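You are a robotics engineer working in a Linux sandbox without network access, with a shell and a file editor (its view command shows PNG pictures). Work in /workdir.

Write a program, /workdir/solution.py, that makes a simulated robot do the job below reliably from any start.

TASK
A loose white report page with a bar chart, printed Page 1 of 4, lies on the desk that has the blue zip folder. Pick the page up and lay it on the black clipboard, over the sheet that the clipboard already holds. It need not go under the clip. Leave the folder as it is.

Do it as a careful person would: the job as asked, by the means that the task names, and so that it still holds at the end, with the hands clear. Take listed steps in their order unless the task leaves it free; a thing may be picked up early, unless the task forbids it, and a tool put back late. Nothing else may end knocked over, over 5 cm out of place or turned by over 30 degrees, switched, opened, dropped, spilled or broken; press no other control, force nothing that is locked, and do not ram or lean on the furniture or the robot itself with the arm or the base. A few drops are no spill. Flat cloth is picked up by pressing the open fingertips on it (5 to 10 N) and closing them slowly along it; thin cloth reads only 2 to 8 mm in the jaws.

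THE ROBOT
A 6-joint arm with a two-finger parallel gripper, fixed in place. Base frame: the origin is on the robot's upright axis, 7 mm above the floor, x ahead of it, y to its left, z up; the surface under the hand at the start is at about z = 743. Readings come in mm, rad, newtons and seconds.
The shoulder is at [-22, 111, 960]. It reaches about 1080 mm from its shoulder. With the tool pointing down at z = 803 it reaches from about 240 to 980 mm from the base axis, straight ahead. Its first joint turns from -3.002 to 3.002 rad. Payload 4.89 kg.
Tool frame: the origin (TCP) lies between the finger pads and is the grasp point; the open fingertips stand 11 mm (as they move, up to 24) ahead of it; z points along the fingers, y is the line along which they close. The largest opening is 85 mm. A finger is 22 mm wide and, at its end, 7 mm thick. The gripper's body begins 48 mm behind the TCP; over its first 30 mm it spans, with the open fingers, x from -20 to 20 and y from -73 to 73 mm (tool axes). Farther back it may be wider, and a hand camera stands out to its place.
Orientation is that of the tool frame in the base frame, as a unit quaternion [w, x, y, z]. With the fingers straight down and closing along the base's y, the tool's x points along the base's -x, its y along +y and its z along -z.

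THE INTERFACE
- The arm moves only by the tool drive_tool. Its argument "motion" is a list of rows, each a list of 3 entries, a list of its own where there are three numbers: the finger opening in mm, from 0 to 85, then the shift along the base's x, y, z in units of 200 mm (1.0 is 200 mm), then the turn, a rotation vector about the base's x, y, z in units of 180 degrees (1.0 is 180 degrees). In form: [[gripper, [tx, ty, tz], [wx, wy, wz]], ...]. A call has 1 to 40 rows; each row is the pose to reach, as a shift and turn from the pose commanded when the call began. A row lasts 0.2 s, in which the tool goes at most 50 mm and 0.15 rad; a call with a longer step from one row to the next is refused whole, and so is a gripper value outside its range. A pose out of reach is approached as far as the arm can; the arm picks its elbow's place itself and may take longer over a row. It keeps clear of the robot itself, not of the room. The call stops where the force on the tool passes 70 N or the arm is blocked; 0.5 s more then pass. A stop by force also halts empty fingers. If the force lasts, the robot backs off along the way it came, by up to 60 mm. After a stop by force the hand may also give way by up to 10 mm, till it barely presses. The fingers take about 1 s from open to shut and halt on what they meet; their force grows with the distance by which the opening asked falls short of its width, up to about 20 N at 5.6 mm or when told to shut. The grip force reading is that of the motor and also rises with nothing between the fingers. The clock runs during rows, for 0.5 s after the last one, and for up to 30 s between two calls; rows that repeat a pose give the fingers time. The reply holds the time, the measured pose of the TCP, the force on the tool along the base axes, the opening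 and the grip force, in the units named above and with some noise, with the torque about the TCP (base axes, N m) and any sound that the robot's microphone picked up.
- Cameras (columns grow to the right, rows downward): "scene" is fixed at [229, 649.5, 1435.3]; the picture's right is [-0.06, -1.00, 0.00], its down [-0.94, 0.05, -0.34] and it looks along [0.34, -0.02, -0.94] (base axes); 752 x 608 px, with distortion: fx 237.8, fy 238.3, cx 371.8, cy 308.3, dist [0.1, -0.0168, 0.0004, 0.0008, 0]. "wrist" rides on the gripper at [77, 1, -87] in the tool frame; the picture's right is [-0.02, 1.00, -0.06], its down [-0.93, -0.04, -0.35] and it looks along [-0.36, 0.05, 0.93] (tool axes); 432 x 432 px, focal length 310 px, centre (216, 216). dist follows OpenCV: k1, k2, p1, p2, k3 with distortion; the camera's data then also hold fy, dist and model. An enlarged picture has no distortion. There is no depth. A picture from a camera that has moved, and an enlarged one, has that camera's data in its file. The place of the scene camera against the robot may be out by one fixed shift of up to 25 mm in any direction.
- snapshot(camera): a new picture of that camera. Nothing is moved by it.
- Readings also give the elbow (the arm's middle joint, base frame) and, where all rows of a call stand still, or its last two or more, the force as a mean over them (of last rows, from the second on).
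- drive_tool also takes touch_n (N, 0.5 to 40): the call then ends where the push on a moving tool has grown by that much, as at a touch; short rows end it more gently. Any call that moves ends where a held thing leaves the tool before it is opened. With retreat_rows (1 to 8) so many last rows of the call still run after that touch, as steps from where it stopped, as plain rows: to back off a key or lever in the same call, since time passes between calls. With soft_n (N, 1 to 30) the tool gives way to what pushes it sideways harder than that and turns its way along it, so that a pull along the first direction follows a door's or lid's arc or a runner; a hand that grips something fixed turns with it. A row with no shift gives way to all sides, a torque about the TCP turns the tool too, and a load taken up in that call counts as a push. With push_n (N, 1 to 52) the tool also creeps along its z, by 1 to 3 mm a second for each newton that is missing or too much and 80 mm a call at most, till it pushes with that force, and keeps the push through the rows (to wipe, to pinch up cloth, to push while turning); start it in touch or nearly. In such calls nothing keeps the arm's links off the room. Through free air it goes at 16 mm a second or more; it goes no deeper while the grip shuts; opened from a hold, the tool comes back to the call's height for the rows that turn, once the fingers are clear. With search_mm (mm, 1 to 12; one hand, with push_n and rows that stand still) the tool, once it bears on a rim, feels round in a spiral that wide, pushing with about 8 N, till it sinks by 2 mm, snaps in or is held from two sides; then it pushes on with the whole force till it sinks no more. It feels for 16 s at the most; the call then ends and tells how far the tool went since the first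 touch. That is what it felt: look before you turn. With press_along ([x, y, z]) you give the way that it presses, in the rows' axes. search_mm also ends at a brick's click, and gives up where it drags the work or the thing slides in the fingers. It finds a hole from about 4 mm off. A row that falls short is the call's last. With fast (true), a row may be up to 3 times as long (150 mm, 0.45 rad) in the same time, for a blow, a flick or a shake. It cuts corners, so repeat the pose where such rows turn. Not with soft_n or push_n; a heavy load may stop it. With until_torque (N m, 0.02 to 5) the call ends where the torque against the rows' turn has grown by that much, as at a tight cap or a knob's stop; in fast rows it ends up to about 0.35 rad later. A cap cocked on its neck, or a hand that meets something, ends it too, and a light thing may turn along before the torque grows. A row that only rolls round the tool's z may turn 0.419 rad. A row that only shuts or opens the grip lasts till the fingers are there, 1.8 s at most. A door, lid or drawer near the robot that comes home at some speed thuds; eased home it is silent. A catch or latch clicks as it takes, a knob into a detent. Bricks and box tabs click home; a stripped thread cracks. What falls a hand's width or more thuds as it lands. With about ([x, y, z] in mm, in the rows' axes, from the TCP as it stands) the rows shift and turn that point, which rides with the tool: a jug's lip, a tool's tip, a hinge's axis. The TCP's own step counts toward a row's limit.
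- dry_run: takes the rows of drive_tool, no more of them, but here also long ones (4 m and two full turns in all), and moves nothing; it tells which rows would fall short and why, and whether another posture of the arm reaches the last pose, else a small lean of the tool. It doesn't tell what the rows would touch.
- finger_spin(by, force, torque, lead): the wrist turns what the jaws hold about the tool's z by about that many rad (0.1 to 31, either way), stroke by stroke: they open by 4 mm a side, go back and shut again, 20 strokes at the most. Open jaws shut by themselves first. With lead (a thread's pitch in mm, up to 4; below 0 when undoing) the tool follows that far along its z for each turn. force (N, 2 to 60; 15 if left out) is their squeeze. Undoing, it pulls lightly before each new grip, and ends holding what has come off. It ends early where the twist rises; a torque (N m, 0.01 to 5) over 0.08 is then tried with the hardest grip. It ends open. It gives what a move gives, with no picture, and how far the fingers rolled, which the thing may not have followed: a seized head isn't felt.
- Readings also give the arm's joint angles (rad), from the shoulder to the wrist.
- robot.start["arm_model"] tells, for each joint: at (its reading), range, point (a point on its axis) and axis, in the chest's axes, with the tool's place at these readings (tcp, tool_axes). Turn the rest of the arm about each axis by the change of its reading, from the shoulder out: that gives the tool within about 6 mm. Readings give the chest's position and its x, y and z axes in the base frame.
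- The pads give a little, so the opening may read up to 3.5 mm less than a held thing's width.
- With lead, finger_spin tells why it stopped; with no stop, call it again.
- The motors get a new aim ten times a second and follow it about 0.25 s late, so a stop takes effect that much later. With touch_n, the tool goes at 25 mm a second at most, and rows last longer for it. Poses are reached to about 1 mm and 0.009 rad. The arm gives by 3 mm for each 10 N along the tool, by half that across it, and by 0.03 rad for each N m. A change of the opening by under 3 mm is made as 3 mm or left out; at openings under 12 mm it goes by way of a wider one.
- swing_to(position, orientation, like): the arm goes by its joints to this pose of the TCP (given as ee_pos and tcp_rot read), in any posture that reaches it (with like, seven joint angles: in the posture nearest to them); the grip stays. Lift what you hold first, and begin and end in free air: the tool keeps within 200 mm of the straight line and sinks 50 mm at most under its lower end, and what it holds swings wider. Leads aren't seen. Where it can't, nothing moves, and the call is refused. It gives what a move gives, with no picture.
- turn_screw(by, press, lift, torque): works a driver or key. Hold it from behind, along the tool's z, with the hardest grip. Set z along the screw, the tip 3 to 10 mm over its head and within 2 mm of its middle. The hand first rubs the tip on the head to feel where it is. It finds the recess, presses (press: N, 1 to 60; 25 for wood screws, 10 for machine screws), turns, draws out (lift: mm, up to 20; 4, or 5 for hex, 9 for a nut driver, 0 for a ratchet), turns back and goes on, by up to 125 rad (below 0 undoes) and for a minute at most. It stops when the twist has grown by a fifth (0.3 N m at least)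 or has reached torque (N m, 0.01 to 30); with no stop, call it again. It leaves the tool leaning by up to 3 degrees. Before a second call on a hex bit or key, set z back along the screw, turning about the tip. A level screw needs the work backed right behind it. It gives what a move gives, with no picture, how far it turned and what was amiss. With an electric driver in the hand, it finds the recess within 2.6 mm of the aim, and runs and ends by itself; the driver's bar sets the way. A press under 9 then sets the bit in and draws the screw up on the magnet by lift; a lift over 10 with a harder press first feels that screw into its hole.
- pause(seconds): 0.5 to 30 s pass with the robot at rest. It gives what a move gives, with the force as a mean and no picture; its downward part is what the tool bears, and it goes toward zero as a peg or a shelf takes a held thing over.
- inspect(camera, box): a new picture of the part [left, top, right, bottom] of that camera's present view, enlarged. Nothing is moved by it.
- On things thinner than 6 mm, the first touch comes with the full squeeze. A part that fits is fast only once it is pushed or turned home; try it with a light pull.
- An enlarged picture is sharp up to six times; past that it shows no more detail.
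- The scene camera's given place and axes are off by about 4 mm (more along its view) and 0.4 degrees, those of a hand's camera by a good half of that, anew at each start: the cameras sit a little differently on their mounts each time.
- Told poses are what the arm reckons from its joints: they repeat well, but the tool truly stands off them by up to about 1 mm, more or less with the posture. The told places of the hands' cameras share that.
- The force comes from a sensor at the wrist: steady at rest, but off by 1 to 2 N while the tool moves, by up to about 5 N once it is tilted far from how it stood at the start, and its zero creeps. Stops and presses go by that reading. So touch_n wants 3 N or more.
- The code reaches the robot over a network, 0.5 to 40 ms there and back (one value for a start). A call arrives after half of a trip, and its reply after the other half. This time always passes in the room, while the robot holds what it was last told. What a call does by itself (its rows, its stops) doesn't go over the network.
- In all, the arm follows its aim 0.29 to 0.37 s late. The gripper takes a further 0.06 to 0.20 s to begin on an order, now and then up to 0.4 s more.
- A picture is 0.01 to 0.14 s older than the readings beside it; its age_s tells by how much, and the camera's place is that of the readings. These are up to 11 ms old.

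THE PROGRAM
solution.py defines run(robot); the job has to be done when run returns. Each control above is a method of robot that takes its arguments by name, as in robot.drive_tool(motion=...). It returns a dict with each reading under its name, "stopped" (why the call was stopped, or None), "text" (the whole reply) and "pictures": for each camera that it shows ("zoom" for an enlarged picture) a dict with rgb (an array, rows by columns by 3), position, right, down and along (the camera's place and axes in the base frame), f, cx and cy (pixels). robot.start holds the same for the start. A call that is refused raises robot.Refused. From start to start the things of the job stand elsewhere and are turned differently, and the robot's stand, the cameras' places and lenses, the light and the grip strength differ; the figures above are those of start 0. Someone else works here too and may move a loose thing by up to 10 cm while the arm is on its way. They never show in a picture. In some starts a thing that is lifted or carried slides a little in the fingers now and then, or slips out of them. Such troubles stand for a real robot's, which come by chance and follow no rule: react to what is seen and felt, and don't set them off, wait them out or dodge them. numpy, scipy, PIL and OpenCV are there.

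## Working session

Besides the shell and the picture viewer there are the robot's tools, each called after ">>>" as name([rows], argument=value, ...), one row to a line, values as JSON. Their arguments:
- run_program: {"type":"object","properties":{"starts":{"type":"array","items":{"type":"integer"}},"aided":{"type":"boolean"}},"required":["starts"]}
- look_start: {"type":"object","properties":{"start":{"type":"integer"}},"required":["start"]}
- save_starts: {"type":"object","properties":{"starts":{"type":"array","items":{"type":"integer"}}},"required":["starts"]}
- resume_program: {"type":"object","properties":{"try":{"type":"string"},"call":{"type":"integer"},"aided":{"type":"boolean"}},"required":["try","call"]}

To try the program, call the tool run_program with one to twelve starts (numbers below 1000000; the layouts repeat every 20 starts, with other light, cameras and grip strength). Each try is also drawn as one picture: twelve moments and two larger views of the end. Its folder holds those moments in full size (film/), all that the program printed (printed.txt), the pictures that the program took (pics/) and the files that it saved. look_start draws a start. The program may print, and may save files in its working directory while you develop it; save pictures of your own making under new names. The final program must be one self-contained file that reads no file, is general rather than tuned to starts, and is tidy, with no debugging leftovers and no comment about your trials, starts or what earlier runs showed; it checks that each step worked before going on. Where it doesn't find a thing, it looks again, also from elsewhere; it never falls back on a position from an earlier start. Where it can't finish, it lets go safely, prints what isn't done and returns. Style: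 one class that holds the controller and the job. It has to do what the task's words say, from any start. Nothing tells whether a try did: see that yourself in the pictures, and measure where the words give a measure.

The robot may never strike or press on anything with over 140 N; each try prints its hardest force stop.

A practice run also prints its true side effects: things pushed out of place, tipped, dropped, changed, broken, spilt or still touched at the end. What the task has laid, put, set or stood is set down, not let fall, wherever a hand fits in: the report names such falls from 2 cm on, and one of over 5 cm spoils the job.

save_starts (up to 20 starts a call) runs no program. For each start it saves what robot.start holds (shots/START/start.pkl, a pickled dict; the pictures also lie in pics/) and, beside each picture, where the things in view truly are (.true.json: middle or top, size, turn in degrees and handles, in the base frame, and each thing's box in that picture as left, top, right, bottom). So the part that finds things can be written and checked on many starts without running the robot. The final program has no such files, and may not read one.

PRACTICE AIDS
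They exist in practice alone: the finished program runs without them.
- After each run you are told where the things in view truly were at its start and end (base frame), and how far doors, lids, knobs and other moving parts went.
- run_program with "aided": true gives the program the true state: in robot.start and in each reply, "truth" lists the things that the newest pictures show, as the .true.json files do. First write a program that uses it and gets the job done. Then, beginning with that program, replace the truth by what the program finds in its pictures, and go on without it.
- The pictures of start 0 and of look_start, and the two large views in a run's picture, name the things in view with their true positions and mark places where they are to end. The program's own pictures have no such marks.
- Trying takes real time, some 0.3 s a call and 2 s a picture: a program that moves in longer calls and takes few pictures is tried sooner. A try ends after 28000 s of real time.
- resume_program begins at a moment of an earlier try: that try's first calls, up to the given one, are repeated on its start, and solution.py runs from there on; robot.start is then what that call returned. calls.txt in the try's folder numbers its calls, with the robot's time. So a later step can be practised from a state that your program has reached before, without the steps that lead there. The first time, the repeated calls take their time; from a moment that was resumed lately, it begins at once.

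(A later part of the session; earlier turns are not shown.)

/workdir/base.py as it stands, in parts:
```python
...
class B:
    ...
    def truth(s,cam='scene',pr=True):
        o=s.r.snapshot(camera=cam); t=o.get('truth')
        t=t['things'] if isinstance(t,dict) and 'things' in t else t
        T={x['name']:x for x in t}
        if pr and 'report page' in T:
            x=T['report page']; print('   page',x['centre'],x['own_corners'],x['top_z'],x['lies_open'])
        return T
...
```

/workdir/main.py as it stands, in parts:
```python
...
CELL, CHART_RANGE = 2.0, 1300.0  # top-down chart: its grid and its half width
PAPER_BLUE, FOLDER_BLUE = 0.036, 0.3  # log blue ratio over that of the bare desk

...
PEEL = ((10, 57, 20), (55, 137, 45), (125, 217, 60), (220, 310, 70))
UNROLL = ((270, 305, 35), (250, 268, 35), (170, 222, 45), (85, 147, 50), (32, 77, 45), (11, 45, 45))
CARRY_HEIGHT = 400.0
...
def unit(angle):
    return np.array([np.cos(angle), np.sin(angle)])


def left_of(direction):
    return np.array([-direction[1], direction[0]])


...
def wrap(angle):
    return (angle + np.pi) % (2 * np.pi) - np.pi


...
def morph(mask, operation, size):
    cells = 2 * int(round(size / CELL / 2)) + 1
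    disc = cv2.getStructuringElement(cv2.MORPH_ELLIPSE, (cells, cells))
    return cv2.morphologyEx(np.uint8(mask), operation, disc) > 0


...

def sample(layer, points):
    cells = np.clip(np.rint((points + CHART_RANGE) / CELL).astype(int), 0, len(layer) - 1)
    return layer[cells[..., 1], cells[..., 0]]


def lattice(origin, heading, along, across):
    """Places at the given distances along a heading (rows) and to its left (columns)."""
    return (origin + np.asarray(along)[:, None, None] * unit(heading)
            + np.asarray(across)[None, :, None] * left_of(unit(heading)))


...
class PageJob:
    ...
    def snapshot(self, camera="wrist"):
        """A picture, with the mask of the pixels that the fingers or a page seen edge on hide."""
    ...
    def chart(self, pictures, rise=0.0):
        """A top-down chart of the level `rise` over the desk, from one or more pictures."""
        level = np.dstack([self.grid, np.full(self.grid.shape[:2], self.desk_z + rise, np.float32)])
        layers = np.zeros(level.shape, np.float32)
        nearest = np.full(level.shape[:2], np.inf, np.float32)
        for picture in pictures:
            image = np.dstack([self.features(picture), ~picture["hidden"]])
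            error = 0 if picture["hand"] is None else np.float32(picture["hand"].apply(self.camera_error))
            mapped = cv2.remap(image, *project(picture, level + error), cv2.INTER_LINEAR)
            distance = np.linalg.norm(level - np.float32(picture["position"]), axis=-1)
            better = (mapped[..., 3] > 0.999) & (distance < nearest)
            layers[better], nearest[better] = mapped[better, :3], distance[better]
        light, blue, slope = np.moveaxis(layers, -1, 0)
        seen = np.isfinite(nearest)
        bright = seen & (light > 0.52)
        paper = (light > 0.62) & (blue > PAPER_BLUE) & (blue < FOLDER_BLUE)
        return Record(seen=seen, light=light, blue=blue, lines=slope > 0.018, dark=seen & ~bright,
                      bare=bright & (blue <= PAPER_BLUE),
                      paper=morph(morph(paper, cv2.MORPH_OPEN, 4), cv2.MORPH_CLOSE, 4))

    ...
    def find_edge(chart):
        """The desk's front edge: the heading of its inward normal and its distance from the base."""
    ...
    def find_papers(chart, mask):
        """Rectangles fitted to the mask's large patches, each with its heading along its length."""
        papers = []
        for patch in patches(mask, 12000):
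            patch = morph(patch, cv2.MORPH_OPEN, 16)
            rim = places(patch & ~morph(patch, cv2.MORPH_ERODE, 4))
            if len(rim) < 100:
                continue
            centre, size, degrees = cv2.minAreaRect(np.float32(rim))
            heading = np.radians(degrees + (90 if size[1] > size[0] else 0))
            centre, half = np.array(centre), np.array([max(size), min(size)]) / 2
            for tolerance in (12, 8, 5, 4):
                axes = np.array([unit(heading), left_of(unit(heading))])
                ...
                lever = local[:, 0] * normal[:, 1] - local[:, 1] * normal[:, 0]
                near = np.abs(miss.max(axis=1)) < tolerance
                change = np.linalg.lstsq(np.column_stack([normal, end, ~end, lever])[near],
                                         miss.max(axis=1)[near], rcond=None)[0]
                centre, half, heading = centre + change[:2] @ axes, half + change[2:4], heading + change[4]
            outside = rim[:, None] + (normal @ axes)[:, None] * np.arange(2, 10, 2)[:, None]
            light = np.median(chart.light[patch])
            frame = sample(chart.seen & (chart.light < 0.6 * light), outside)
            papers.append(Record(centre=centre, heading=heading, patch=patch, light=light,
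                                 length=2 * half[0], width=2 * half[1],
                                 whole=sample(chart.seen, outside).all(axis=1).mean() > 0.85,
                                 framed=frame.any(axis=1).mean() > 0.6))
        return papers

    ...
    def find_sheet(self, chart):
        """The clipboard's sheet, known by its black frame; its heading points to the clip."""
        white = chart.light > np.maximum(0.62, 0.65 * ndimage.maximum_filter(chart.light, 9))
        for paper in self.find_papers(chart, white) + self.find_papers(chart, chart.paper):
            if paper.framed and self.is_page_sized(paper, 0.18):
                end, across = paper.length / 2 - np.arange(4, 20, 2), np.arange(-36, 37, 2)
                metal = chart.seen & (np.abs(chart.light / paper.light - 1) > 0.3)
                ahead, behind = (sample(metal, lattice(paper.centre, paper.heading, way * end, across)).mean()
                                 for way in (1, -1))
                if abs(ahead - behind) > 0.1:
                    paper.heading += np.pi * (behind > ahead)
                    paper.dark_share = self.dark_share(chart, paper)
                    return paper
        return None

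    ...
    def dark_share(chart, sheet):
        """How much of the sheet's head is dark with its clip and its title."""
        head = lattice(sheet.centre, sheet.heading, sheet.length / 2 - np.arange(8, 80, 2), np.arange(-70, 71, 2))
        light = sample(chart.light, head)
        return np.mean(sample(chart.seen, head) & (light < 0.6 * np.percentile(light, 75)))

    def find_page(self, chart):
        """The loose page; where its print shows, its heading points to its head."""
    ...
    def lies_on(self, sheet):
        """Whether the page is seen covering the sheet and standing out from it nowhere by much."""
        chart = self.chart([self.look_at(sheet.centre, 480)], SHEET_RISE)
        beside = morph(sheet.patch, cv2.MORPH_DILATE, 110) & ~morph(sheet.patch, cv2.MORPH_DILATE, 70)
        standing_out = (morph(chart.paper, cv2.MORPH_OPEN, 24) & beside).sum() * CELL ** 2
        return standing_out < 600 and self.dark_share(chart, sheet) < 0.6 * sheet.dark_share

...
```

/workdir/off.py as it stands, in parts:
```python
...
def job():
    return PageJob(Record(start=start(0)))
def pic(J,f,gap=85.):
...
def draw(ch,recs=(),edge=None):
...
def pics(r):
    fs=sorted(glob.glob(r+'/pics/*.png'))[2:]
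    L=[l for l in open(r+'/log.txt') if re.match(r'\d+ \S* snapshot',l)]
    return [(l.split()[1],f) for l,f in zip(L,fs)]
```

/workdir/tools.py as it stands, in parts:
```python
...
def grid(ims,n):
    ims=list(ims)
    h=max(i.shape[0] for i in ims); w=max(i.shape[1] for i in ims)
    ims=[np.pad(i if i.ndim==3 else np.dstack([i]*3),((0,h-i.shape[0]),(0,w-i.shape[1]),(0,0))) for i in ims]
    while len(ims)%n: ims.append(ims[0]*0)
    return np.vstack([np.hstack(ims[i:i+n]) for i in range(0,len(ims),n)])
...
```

```bash
cd /workdir && grep -m6 "find_sheet" runs/013_start141/log.txt | cut -c1-200; grep -A6 "pick_up>examine_page>look_at>snapshot" runs/013_start113/log.txt | cut -c1-200; cat > t8.py <<'E'
from off import *
import sys
J=job(); ims=[]
for r in sys.argv[1:]:
    r='runs/'+r
    s=int(r.split('start')[1])%20; T=truth(s); J.desk_z=T['clipboard']['foot_top_z'][0]+1
    F=pics(r)
    E=[pic(J,f) for w,f in F if 'lies_on' in w][:1]; A=[pic(J,f) for w,f in F if 'true_camera' in w][:1]; G=[pic(J,f) for w,f in F if 'pick_up' in w][-1:]
    ca,ce=J.chart(A,6),J.chart(E,6); sh=J.find_sheet(ca); print(sh.dark_share,J.dark_share(ce,sh))
    cg=J.chart(G); pg=J.find_page(cg)
    for c,x in ((ce,sh),(cg,pg)):
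        L=lattice(x.centre,x.heading,-np.arange(-230,230,1),-np.arange(-180,180,1))
        e=np.dstack([np.uint8(np.clip(sample(c.light,L)*170,0,255))]*3); e[sample(c.paper,L),2]=255
        cv2.rectangle(e,(int(180-x.width/2),int(230-x.length/2)),(int(180+x.width/2),int(230+x.length/2)),(255,0,0),1); ims.append(e)
Image.fromarray(grid(ims,4)).save('v/s.png')
E
python t8.py 013_start141 013_start113
```

```text
  -> find_sheet {'centre': [220.2, 603.4], 'heading': 307.2, 'light': 1.3, 'length': 285.1, 'width': 201.7, 'whole': 1.0, 'framed': 1.0, 'dark_share': 0.2}
  -> find_sheet {'centre': [222.7, 602.2], 'heading': 307.2, 'light': 1.3, 'length': 286.8, 'width': 202.9, 'whole': 1.0, 'framed': 1.0, 'dark_share': 0.2}
  -> find_sheet {'centre': [218.5, 601.3], 'heading': 307.3, 'light': 1.3, 'length': 286.4, 'width': 202.5, 'whole': 1.0, 'framed': 1.0, 'dark_share': 0.2}
  -> find_sheet {'centre': [220.2, 599.6], 'heading': 307.1, 'light': 1.3, 'length': 284.8, 'width': 202.1, 'whole': 1.0, 'framed': 1.0, 'dark_share': 0.1}
  -> find_sheet None
  -> find_sheet None
43 attempt>pick_up>examine_page>look_at>snapshot snapshot wrist
  -> find_page {'centre': [490.8, 228.3], 'heading': 228.5, 'light': 1.2, 'length': 292.2, 'width': 219.2, 'whole': 1.0, 'framed': 0.0, 'face_up': 1.0}
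  -> find_edge {'heading': 48.4, 'distance': 399.5}
44 attempt>pick_up>move drive_tool 17 t 70.8 [365.0, 85.0, 750.0] F [-3.8, -0.2, 5.6] gap 56.4 
45 attempt>pick_up>move drive_tool 6 t 72.7 [401.0, 127.0, 751.0] F [-3.9, 0.1, 5.7] gap 56.4 
46 attempt>pick_up>set_fingers drive_tool 5 t 75.5 [401.0, 127.0, 751.0] F [-3.8, 0.0, 5.2] gap 1.1 
   TRUTH report page ([485.0, 230.0, 754.0], 0) [[662.0, 271.0, 754.0], [505.0, 411.0, 755.0], [308.0, 189.0, 748.0], [465.0, 50.0, 747.0]]
0.1572769953051643 0.0
0.13771517996870108 0.0
```

View /workdir/v/s.png

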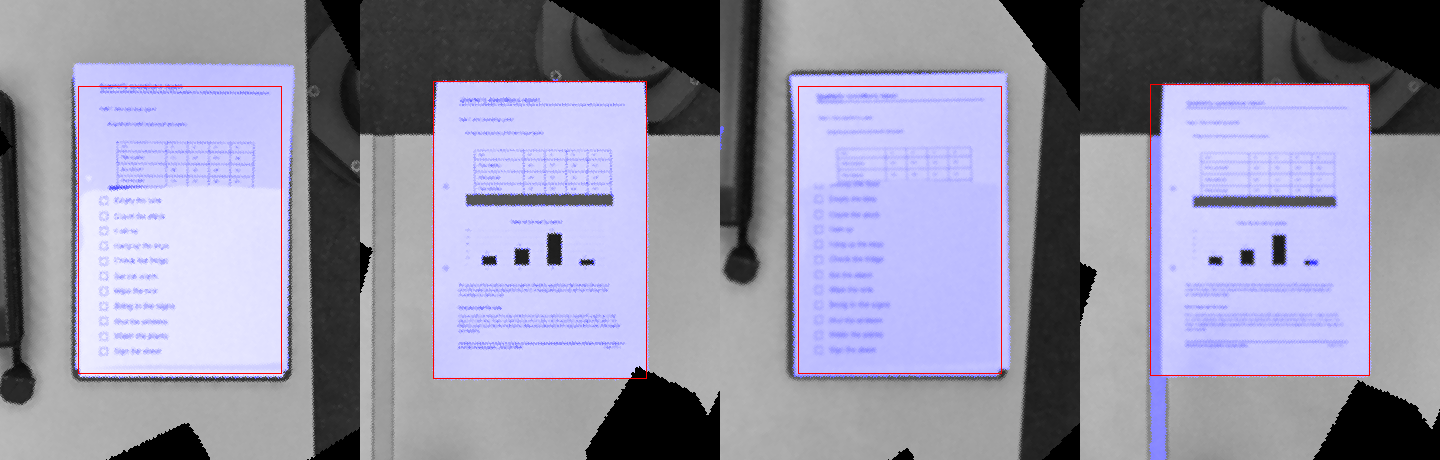

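```bash
cd /workdir && python - <<'E'
s=open('main.py').read()
def rep(a,b):
    global s
    assert s.count(a)==1,(s.count(a),a)
    s=s.replace(a,b)
rep('''        paper = (light > 0.62) & (blue > PAPER_BLUE) & (blue < FOLDER_BLUE)
''','''        white = light > np.maximum(0.62, 0.75 * ndimage.maximum_filter(light, 13))
        paper = morph(white & (blue > PAPER_BLUE) & (blue < FOLDER_BLUE), cv2.MORPH_OPEN, 4)
''')
rep('''                      bare=bright & (blue <= PAPER_BLUE),
                      paper=morph(morph(paper, cv2.MORPH_OPEN, 4), cv2.MORPH_CLOSE, 4))''','''                      bare=bright & (blue <= PAPER_BLUE), white=white, paper=morph(paper, cv2.MORPH_CLOSE, 4))''')
rep('''        white = chart.light > np.maximum(0.62, 0.65 * ndimage.maximum_filter(chart.light, 9))
        for paper in self.find_papers(chart, white)''','''        for paper in self.find_papers(chart, chart.white)''')
rep("patch = morph(patch, cv2.MORPH_OPEN, 16)","patch = morph(patch, cv2.MORPH_OPEN, 20)")
rep('''            papers.append(Record(centre=centre, heading=heading, patch=patch, light=light,''','''            corners = lattice(centre, heading, (-half[0], half[0]), (-half[1], half[1])).reshape(4, 2)
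            papers.append(Record(centre=centre, heading=heading, patch=spanned(corners), light=light,''')
rep('''def sample(layer, points):
    cells = np.clip(np.rint((points + CHART_RANGE) / CELL).astype(int), 0, len(layer) - 1)
    return layer[cells[..., 1], cells[..., 0]]
''','''def cells_of(points):
    return np.int32(np.clip(np.rint((points + CHART_RANGE) / CELL), 0, CHART_CELLS - 1))


def sample(layer, points):
    cells = cells_of(points)
    return layer[cells[..., 1], cells[..., 0]]


def spanned(corners):
    """The mask of the chart's cells that lie between the corners."""
    return cv2.fillConvexPoly(np.zeros((CHART_CELLS,) * 2, np.uint8), cv2.convexHull(cells_of(corners)), 1) > 0
''')
rep("PAPER_BLUE, FOLDER_BLUE =","CHART_CELLS = int(2 * CHART_RANGE / CELL)\nPAPER_BLUE, FOLDER_BLUE =")
rep("(170, 222, 45), (85, 147, 50), (32, 77, 45), (11, 45, 45))","(173, 222, 45), (88, 147, 50), (35, 77, 45), (14, 45, 45))")
open('main.py','w').write(s)
E
cat > t9.py <<'E'
from off import *
import sys
from multiprocessing import Pool
def f(r):
    cv2.setNumThreads(1)
    J=job(); s=int(r.split('start')[1])%20; T=truth(s); J.desk_z=T['clipboard']['foot_top_z'][0]
    F=pics(r); h=np.radians(T['clipboard']['yaw']+90); c=np.array(T['clipboard']['centre'][:2])-7*unit(h)
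    get=lambda k:[pic(J,f) for w,f in F if k in w]
    S=lambda x:'NONE' if x is None else '[%.0f %.0f %.0f° %.0fx%.0f]'%((x.centre-c)@unit(h),(x.centre-c)@left_of(unit(h)),np.degrees(wrap(x.heading-h)),x.length,x.width)
    Q=lambda x:'NONE' if x is None else '(%.0f° %.0fx%.0f w%d u%d)'%(np.degrees(x.heading)%360,x.length,x.width,x.whole,x.face_up)
    A=get('survey>look_at')[:4]; out=[S(J.find_sheet(J.chart(A,6))),Q(J.find_page(J.chart(A)))]
    out+=[Q(J.find_page(J.chart([p]))) for p in get('examine_page')]
    B=[]
    for w,f in F:
        if 'lay_on_sheet>snap' in w:
            pic(J,f,1.2); J.opening=0.; B.append(J.snapshot())
    if B:
        sh=J.find_sheet(J.chart(B[-1:],6)) or J.find_sheet(J.chart(B,6)); out.append(S(sh))
        E=get('lies_on'); J.look_at=lambda *a,**k:E[0]
        if sh and E: out.append(J.lies_on(sh))
    return r[14:],out
if __name__=='__main__':
    with Pool(4) as p:
        for n,o in p.map(f,sorted(sum((glob.glob(f'runs/{a}*') for a in sys.argv[1:]),[]))): print(n,*o)
E
nproc; python t9.py 012 013
```

```text
2
102 [1 -3 0° 312x220] (44° 259x216 w0 u1) (44° 305x215 w1 u1) (48° 297x213 w1 u1) [-2 1 1° 310x220] True
108 [4 1 -0° 283x200] (214° 255x213 w0 u1) (35° 300x213 w1 u1) (219° 294x212 w1 u1) [1 -3 -0° 284x201] True
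113 [4 2 0° 288x203] (45° 296x211 w0 u1) (45° 297x210 w1 u1) (229° 292x208 w1 u1) [4 -2 0° 286x203] True
115 [-4 -2 -0° 314x224] (46° 303x216 w1 u1) (46° 303x215 w1 u1) (231° 296x212 w1 u1) [2 3 -0° 316x223] True
116 [3 4 0° 289x203] (47° 300x212 w1 u1) (47° 300x213 w1 u1) (231° 295x211 w1 u1) [3 -3 0° 287x204] True
117 [3 0 0° 277x195] (40° 302x213 w0 u1) (41° 301x213 w1 u1) (225° 294x211 w1 u1) [-0 -3 0° 276x196] True
118 [-2 -1 -0° 316x226] (40° 290x213 w0 u1) (40° 307x218 w1 u1) (43° 297x215 w1 u1) [-3 6 0° 319x226] True
119 [-3 1 -0° 293x207] (228° 222x213 w0 u1) (48° 298x212 w1 u1) (51° 292x210 w1 u1) [-0 1 0° 292x207] True
126 [4 -3 1° 309x217] (227° 244x211 w0 u1) (48° 300x212 w1 u1) (51° 293x210 w1 u1) [-4 -2 1° 307x217] True
130 [1 -3 -0° 292x208] (41° 300x211 w1 u1) (41° 300x213 w1 u1) (225° 292x212 w1 u1) [-4 -0 -1° 295x208] True
102 [1 -3 0° 312x220] (224° 251x216 w0 u1) (44° 305x215 w1 u1) (48° 297x213 w1 u1) [-2 1 0° 311x220] True
113 [4 2 0° 288x203] (45° 296x211 w0 u1) (45° 297x210 w1 u1) (228° 291x208 w1 u1) [3 -2 0° 285x203] True
116 [3 4 0° 289x203] (47° 300x212 w1 u1) (47° 300x213 w1 u1) (232° 294x211 w1 u1) [3 -4 0° 287x204] True
118 [-2 -1 0° 317x226] (40° 288x213 w0 u1) (40° 308x218 w1 u1) (43° 298x215 w1 u1) [-3 6 0° 320x226] True
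141 [-0 -1 0° 284x201] (34° 275x214 w0 u1) (35° 304x215 w1 u1) (218° 296x214 w1 u1) [4 -1 0° 283x201] True
144 [0 -0 -0° 315x224] (42° 282x212 w0 u1) (42° 300x212 w1 u1) (226° 294x211 w1 u1) [-1 -0 -1° 316x223] True
```

```bash
cd /workdir && cat main.py dev.py > solution.py
```

```text
(no output)
```

>>> run_program(starts=[2000,3107,4223,5345,6469,7591,8612,9734,10856,21978,33081,44194])

```text
start 2000: the program ran to its end; ended at 117 s after 61 calls; force stops 0; side effects: none; picture: runs/014_start2000/film.png
truly, at the start (base frame, mm): report page middle [675.0, 594.0, 744.0], its own corners [[494.0, 582.0, 744.0], [627.0, 419.0, 745.0], [857.0, 606.0, 744.0], [724.0, 769.0, 745.0]], 100% lying open; clipboard middle [160.0, 612.0, 752.0], turned -142.0 degrees
truly, at the end (base frame, mm): report page middle [162.0, 613.0, 750.0], its own corners [[154.0, 794.0, 747.0], [-12.0, 665.0, 748.0], [170.0, 432.0, 766.0], [335.0, 561.0, 766.0]], 100% lying open; clipboard middle [160.0, 612.0, 752.0], turned -142.0 degrees; zip tail tape middle [193.0, 831.0, 749.0], turned to -0.0 degrees (shut -60.0, open 60.0); zip end tab middle [185.0, 844.0, 746.0], turned to 0.0 degrees (shut -80.0, open 80.0)
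truly, parts that move: zip tail tape turns from -60 (shut) to 60 (open) degrees: -0 at the start, -0 to -0 on the way, -0 at the end; zip end tab turns from -80 (shut) to 80 (open) degrees: 0 at the start, 0 to 0 on the way, 0 at the end; folder cover turns from 0 (shut) to 180 (open) degrees: -0 at the start, -0 to -0 on the way, -0 at the end; work desk cable flap turns from 0 (shut) to 92 (open) degrees: 92 at the start, 92 to 92 on the way, 92 at the end
Done: the page lies on the clipboard's sheet.

start 3107: the program ran to its end; ended at 119 s after 63 calls; force stops 0; side effects: none; picture: runs/014_start3107/film.png
truly, at the start (base frame, mm): report page middle [630.0, 588.0, 754.0], its own corners [[448.0, 586.0, 754.0], [571.0, 416.0, 755.0], [811.0, 590.0, 754.0], [688.0, 760.0, 755.0]], 100% lying open; clipboard middle [100.0, 690.0, 762.0], turned -147.0 degrees
truly, at the end (base frame, mm): report page middle [100.0, 689.0, 761.0], its own corners [[106.0, 870.0, 757.0], [-69.0, 754.0, 758.0], [94.0, 508.0, 775.0], [269.0, 624.0, 775.0]], 100% lying open; clipboard middle [100.0, 690.0, 762.0], turned -147.0 degrees; zip tail tape middle [161.0, 852.0, 759.0], turned to -0.0 degrees (shut -60.0, open 60.0); zip end tab middle [154.0, 865.0, 756.0], turned to 0.0 degrees (shut -80.0, open 80.0)
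truly, parts that move: folder cover turns from 0 (shut) to 180 (open) degrees: -0 at the start, -0 to -0 on the way, -0 at the end; zip tail tape turns from -60 (shut) to 60 (open) degrees: -0 at the start, -0 to -0 on the way, -0 at the end; zip end tab turns from -80 (shut) to 80 (open) degrees: 0 at the start, 0 to 0 on the way, 0 at the end; work desk cable flap turns from 0 (shut) to 92 (open) degrees: 92 at the start, 92 to 92 on the way, 92 at the end
Done: the page lies on the clipboard's sheet.

start 4223: the program ran to its end; ended at 113 s after 63 calls; force stops 0; side effects: none; picture: runs/014_start4223/film.png
truly, at the start (base frame, mm): report page middle [588.0, 593.0, 756.0], its own corners [[406.0, 582.0, 756.0], [538.0, 418.0, 756.0], [769.0, 605.0, 756.0], [637.0, 768.0, 756.0]], 100% lying open; clipboard middle [152.0, 506.0, 764.0], turned 53.0 degrees
truly, at the end (base frame, mm): report page middle [153.0, 509.0, 762.0], its own corners [[203.0, 335.0, 759.0], [334.0, 499.0, 759.0], [104.0, 683.0, 776.0], [-27.0, 519.0, 779.0]], 100% lying open; clipboard middle [152.0, 506.0, 764.0], turned 53.0 degrees
truly, parts that move: folder cover turns from 0 (shut) to 180 (open) degrees: -0 at the start, -0 to -0 on the way, -0 at the end; work desk cable flap turns from 0 (shut) to 92 (open) degrees: 82.3 at the start, 82.3 to 82.3 on the way, 82.3 at the end; zip tail tape turns from -60 (shut) to 60 (open) degrees: -0 at the start, -0 to -0 on the way, -0 at the end; zip end tab turns from -80 (shut) to 80 (open) degrees: 0 at the start, 0 to 0 on the way, 0 at the end
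Done: the page lies on the clipboard's sheet.

start 5345: the program ran to its end; ended at 115 s after 61 calls; force stops 0; side effects: none; picture: runs/014_start5345/film.png
truly, at the start (base frame, mm): report page middle [734.0, 574.0, 750.0], its own corners [[552.0, 573.0, 751.0], [674.0, 402.0, 751.0], [916.0, 575.0, 750.0], [793.0, 746.0, 751.0]], 100% lying open; clipboard middle [313.0, 542.0, 758.0], turned -137.0 degrees
truly, at the end (base frame, mm): report page middle [311.0, 541.0, 756.0], its own corners [[283.0, 720.0, 753.0], [132.0, 574.0, 754.0], [338.0, 362.0, 771.0], [489.0, 508.0, 771.0]], 100% lying open; clipboard middle [315.0, 540.0, 758.0], turned -137.0 degrees
truly, parts that move: zip tail tape turns from -60 (shut) to 60 (open) degrees: -0 at the start, -0 to -0 on the way, -0 at the end; zip end tab turns from -80 (shut) to 80 (open) degrees: 0 at the start, 0 to 0 on the way, 0 at the end; folder cover turns from 0 (shut) to 180 (open) degrees: -0 at the start, -0 to -0 on the way, -0 at the end; work desk cable flap turns from 0 (shut) to 92 (open) degrees: 92 at the start, 92 to 92 on the way, 92 at the end
Done: the page lies on the clipboard's sheet.

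start 6469: the program ran to its end; ended at 115 s after 61 calls; force stops 0; side effects: none; picture: runs/014_start6469/film.png
truly, at the start (base frame, mm): report page middle [604.0, 640.0, 751.0], its own corners [[424.0, 615.0, 751.0], [568.0, 462.0, 752.0], [785.0, 665.0, 751.0], [641.0, 818.0, 752.0]], 100% lying open; clipboard middle [129.0, 584.0, 760.0], turned 60.0 degrees
truly, at the end (base frame, mm): report page middle [129.0, 584.0, 757.0], its own corners [[205.0, 419.0, 755.0], [310.0, 600.0, 755.0], [55.0, 748.0, 773.0], [-50.0, 566.0, 774.0]], 100% lying open; clipboard middle [129.0, 584.0, 760.0], turned 60.0 degrees; zip tail tape middle [106.0, 842.0, 756.0], turned to -0.0 degrees (shut -60.0, open 60.0); zip end tab middle [97.0, 854.0, 753.0], turned to 0.0 degrees (shut -80.0, open 80.0)
truly, parts that move: zip tail tape turns from -60 (shut) to 60 (open) degrees: -0 at the start, -0 to -0 on the way, -0 at the end; zip end tab turns from -80 (shut) to 80 (open) degrees: 0 at the start, 0 to 0 on the way, 0 at the end; folder cover turns from 0 (shut) to 180 (open) degrees: -0 at the start, -0 to -0 on the way, -0 at the end; work desk cable flap turns from 0 (shut) to 92 (open) degrees: 92 at the start, 92 to 92 on the way, 92 at the end
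Done: the page lies on the clipboard's sheet.

start 7591: the program ran to its end; ended at 118 s after 61 calls; force stops 0; side effects: none; picture: runs/014_start7591/film.png
truly, at the start (base frame, mm): report page middle [623.0, 657.0, 752.0], its own corners [[442.0, 633.0, 752.0], [585.0, 479.0, 753.0], [803.0, 681.0, 752.0], [660.0, 835.0, 753.0]], 100% lying open; clipboard middle [155.0, 579.0, 760.0], turned -152.0 degrees
truly, at the end (base frame, mm): report page middle [156.0, 579.0, 758.0], its own corners [[180.0, 760.0, 755.0], [-6.0, 661.0, 756.0], [133.0, 400.0, 773.0], [318.0, 499.0, 773.0]], 100% lying open; clipboard middle [155.0, 579.0, 760.0], turned -152.0 degrees; zip tail tape middle [126.0, 863.0, 757.0], turned to -0.0 degrees (shut -60.0, open 60.0); zip end tab middle [117.0, 876.0, 754.0], turned to 0.0 degrees (shut -80.0, open 80.0)
truly, parts that move: zip tail tape turns from -60 (shut) to 60 (open) degrees: -0 at the start, -0 to -0 on the way, -0 at the end; zip end tab turns from -80 (shut) to 80 (open) degrees: 0 at the start, 0 to 0 on the way, 0 at the end; folder cover turns from 0 (shut) to 180 (open) degrees: -0 at the start, -0 to -0 on the way, -0 at the end; work desk cable flap turns from 0 (shut) to 92 (open) degrees: 92 at the start, 92 to 92 on the way, 92 at the end
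Done: the page lies on the clipboard's sheet.

start 8612: the program ran to its end; ended at 115 s after 64 calls; force stops 0; side effects: none; picture: runs/014_start8612/film.png
truly, at the start (base frame, mm): report page middle [613.0, 605.0, 745.0], its own corners [[433.0, 580.0, 746.0], [577.0, 427.0, 746.0], [793.0, 630.0, 745.0], [650.0, 783.0, 746.0]], 100% lying open; clipboard middle [71.0, 608.0, 753.0], turned -147.0 degrees
truly, at the end (base frame, mm): report page middle [72.0, 609.0, 752.0], its own corners [[79.0, 790.0, 748.0], [-97.0, 675.0, 749.0], [65.0, 428.0, 765.0], [240.0, 543.0, 766.0]], 100% lying open; clipboard middle [71.0, 608.0, 753.0], turned -147.0 degrees; zip tail tape middle [115.0, 808.0, 750.0], turned to -0.0 degrees (shut -60.0, open 60.0); zip end tab middle [106.0, 821.0, 747.0], turned to 0.0 degrees (shut -80.0, open 80.0)
truly, parts that move: zip tail tape turns from -60 (shut) to 60 (open) degrees: -0 at the start, -0 to -0 on the way, -0 at the end; zip end tab turns from -80 (shut) to 80 (open) degrees: 0 at the start, 0 to 0 on the way, 0 at the end; folder cover turns from 0 (shut) to 180 (open) degrees: -0 at the start, -0 to -0 on the way, -0 at the end; work desk cable flap turns from 0 (shut) to 92 (open) degrees: 92 at the start, 92 to 92 on the way, 92 at the end
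Done: the page lies on the clipboard's sheet.

start 9734: the program ran to its end; ended at 221 s after 180 calls; force stops 0; side effects: none; picture: runs/014_start9734/film.png
truly, at the start (base frame, mm): report page middle [583.0, 670.0, 752.0], its own corners [[403.0, 643.0, 753.0], [548.0, 491.0, 753.0], [762.0, 696.0, 752.0], [617.0, 848.0, 753.0]], 100% lying open; clipboard middle [224.0, 458.0, 760.0], turned 69.0 degrees
truly, at the end (base frame, mm): report page middle [222.0, 458.0, 759.0], its own corners [[321.0, 306.0, 756.0], [398.0, 502.0, 756.0], [123.0, 610.0, 773.0], [46.0, 415.0, 774.0]], 100% lying open; clipboard middle [224.0, 458.0, 760.0], turned 69.0 degrees
truly, parts that move: folder cover turns from 0 (shut) to 180 (open) degrees: -0 at the start, -0 to -0 on the way, -0 at the end; work desk cable flap turns from 0 (shut) to 92 (open) degrees: 82.4 at the start, 82.4 to 82.4 on the way, 82.4 at the end
Trouble: the page does not overhang the edge as it should
Trouble: the page does not overhang the edge as it should
Trouble: the page does not overhang the edge as it should
Trouble: the page does not overhang the edge as it should
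Done: the page lies on the clipboard's sheet.

start 10856: the program ran to its end; ended at 119 s after 61 calls; force stops 0; side effects: none; picture: runs/014_start10856/film.png
truly, at the start (base frame, mm): report page middle [569.0, 650.0, 745.0], its own corners [[391.0, 612.0, 745.0], [545.0, 470.0, 745.0], [747.0, 688.0, 745.0], [592.0, 831.0, 745.0]], 100% lying open; clipboard middle [17.0, 623.0, 752.0], turned -131.0 degrees
truly, at the end (base frame, mm): report page middle [14.0, 621.0, 751.0], its own corners [[-32.0, 797.0, 748.0], [-167.0, 636.0, 748.0], [59.0, 447.0, 766.0], [194.0, 607.0, 766.0]], 100% lying open; clipboard middle [17.0, 623.0, 752.0], turned -131.0 degrees; zip tail tape middle [57.0, 816.0, 750.0], turned to -0.0 degrees (shut -60.0, open 60.0); zip end tab middle [47.0, 828.0, 746.0], turned to 0.0 degrees (shut -80.0, open 80.0)
truly, parts that move: zip tail tape turns from -60 (shut) to 60 (open) degrees: -0 at the start, -0 to -0 on the way, -0 at the end; zip end tab turns from -80 (shut) to 80 (open) degrees: 0 at the start, 0 to 0 on the way, 0 at the end; folder cover turns from 0 (shut) to 180 (open) degrees: -0 at the start, -0 to -0 on the way, -0 at the end; work desk cable flap turns from 0 (shut) to 92 (open) degrees: 92 at the start, 92 to 92 on the way, 92 at the end
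Done: the page lies on the clipboard's sheet.

start 21978: the program ran to its end; ended at 112 s after 60 calls; force stops 0; side effects: none; picture: runs/014_start21978/film.png
truly, at the start (base frame, mm): report page middle [668.0, 579.0, 752.0], its own corners [[487.0, 565.0, 753.0], [621.0, 404.0, 753.0], [850.0, 593.0, 752.0], [715.0, 755.0, 753.0]], 100% lying open; clipboard middle [198.0, 542.0, 761.0], turned 59.0 degrees
truly, at the end (base frame, mm): report page middle [197.0, 542.0, 759.0], its own corners [[268.0, 375.0, 756.0], [378.0, 555.0, 756.0], [126.0, 709.0, 774.0], [17.0, 529.0, 775.0]], 100% lying open; clipboard middle [198.0, 542.0, 761.0], turned 59.0 degrees; zip tail tape middle [183.0, 811.0, 757.0], turned to -0.0 degrees (shut -60.0, open 60.0)
truly, parts that move: zip tail tape turns from -60 (shut) to 60 (open) degrees: -0 at the start, -0 to -0 on the way, -0 at the end; zip end tab turns from -80 (shut) to 80 (open) degrees: 0 at the start, 0 to 0 on the way, 0 at the end; folder cover turns from 0 (shut) to 180 (open) degrees: -0 at the start, -0 to -0 on the way, -0 at the end; work desk cable flap turns from 0 (shut) to 92 (open) degrees: 92 at the start, 92 to 92 on the way, 92 at the end
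Done: the page lies on the clipboard's sheet.

start 33081: the program ran to its end; ended at 120 s after 61 calls; force stops 0; side effects: none; picture: runs/014_start33081/film.png
truly, at the start (base frame, mm): report page middle [727.0, 535.0, 751.0], its own corners [[545.0, 537.0, 752.0], [664.0, 364.0, 752.0], [909.0, 532.0, 751.0], [790.0, 705.0, 752.0]], 100% lying open; clipboard middle [225.0, 598.0, 759.0], turned -143.0 degrees
truly, at the end (base frame, mm): report page middle [223.0, 599.0, 758.0], its own corners [[218.0, 781.0, 754.0], [50.0, 655.0, 755.0], [227.0, 420.0, 777.0], [395.0, 545.0, 775.0]], 100% lying open; clipboard middle [225.0, 598.0, 759.0], turned -143.0 degrees; zip tail tape middle [266.0, 811.0, 756.0], turned to -0.0 degrees (shut -60.0, open 60.0); zip end tab middle [259.0, 825.0, 753.0], turned to 0.0 degrees (shut -80.0, open 80.0)
truly, parts that move: zip tail tape turns from -60 (shut) to 60 (open) degrees: -0 at the start, -0 to -0 on the way, -0 at the end; zip end tab turns from -80 (shut) to 80 (open) degrees: 0 at the start, 0 to 0 on the way, 0 at the end; folder cover turns from 0 (shut) to 180 (open) degrees: -0 at the start, -0 to -0 on the way, -0 at the end; work desk cable flap turns from 0 (shut) to 92 (open) degrees: 82.2 at the start, 82.2 to 82.2 on the way, 82.2 at the end
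Done: the page lies on the clipboard's sheet.

start 44194: the program ran to its end; ended at 113 s after 62 calls; force stops 0; side effects: none; picture: runs/014_start44194/film.png
truly, at the start (base frame, mm): report page middle [583.0, 670.0, 752.0], its own corners [[403.0, 643.0, 753.0], [548.0, 491.0, 753.0], [762.0, 696.0, 752.0], [617.0, 848.0, 753.0]], 100% lying open; clipboard middle [224.0, 458.0, 760.0], turned 69.0 degrees
truly, at the end (base frame, mm): report page middle [222.0, 460.0, 759.0], its own corners [[321.0, 307.0, 756.0], [399.0, 502.0, 756.0], [124.0, 612.0, 773.0], [47.0, 417.0, 774.0]], 100% lying open; clipboard middle [224.0, 458.0, 760.0], turned 69.0 degrees
truly, parts that move: folder cover turns from 0 (shut) to 180 (open) degrees: -0 at the start, -0 to -0 on the way, -0 at the end; work desk cable flap turns from 0 (shut) to 92 (open) degrees: 82.4 at the start, 82.4 to 82.4 on the way, 82.4 at the end
Done: the page lies on the clipboard's sheet.
```

```bash
cd /workdir && grep "find_edge\|plan_slide [0-9]\|slide>rise\|find_page" runs/014_start9734/log.txt | cut -c1-170 | head -16; grep -c . runs/014_start9734/log.txt; python - <<'E'
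from off import *
J=job(); r='runs/014_start9734'; J.desk_z=752; F=pics(r)
A=[pic(J,f) for w,f in F if 'survey>look_at' in w]; G=[pic(J,f) for w,f in F if 'pick_up' in w]
ims=[]
for P in (A[:4],A[4:8],G[:1]):
    ch=J.chart(P); ims.append(cv2.resize(draw(ch,[J.find_page(ch)],J.find_edge(ch)),None,fx=.6,fy=.6,interpolation=cv2.INTER_AREA))
Image.fromarray(grid(ims,3)).save('v/s.png')
E
```

```text
  -> find_page {'centre': [579.1, 667.0], 'heading': 43.5, 'light': 1.2, 'length': 285.8, 'width': 209.2, 'whole': 0.0, 'framed': 0.0, 'face_up': 1.0}
  -> find_edge {'heading': 47.4, 'distance': 401.7}
  -> find_page {'centre': [582.9, 670.3], 'heading': 43.6, 'light': 1.2, 'length': 299.6, 'width': 212.0, 'whole': 1.0, 'framed': 0.0, 'face_up': 1.0}
  -> plan_slide 30 [([595.0, 625.0], 4), ([602.0, 529.0], 19), ([573.0, 454.0], 19), ([545.0, 378.0], 19), ([520.0, 300.0], 14), ([491.0, 224.0], 4)]
41 attempt>slide>rise>move drive_tool 5 t 58.6 [489.0, 223.0, 899.0] F [0.2, -0.2, -0.3] gap 85.1 
  -> find_page {'centre': [491.5, 224.9], 'heading': 47.8, 'light': 1.2, 'length': 294.0, 'width': 210.9, 'whole': 1.0, 'framed': 0.0, 'face_up': 1.0}
  -> find_edge {'heading': -21.6, 'distance': 191.1}
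  -> find_page {'centre': [492.5, 224.2], 'heading': 47.8, 'light': 1.2, 'length': 292.3, 'width': 211.4, 'whole': 1.0, 'framed': 0.0, 'face_up': 1.0}
  -> find_edge {'heading': 47.6, 'distance': 401.6}
  -> find_page {'centre': [491.2, 224.6], 'heading': 47.8, 'light': 1.1, 'length': 295.9, 'width': 210.9, 'whole': 1.0, 'framed': 0.0, 'face_up': 1.0}
  -> plan_slide 2 [([490.0, 226.0], 0)]
71 attempt>slide>rise>move drive_tool 5 t 86.4 [490.0, 226.0, 900.0] F [0.9, -0.2, -1.0] gap 85.1 
  -> find_page {'centre': [491.4, 226.3], 'heading': 47.8, 'light': 1.2, 'length': 294.1, 'width': 211.0, 'whole': 1.0, 'framed': 0.0, 'face_up': 1.0}
  -> find_edge {'heading': -21.7, 'distance': 189.9}
  -> find_page {'centre': [491.1, 225.6], 'heading': 47.8, 'light': 1.1, 'length': 292.9, 'width': 209.0, 'whole': 1.0, 'framed': 0.0, 'face_up': 1.0}
  -> find_edge {'heading': 47.5, 'distance': 401.7}
230
```

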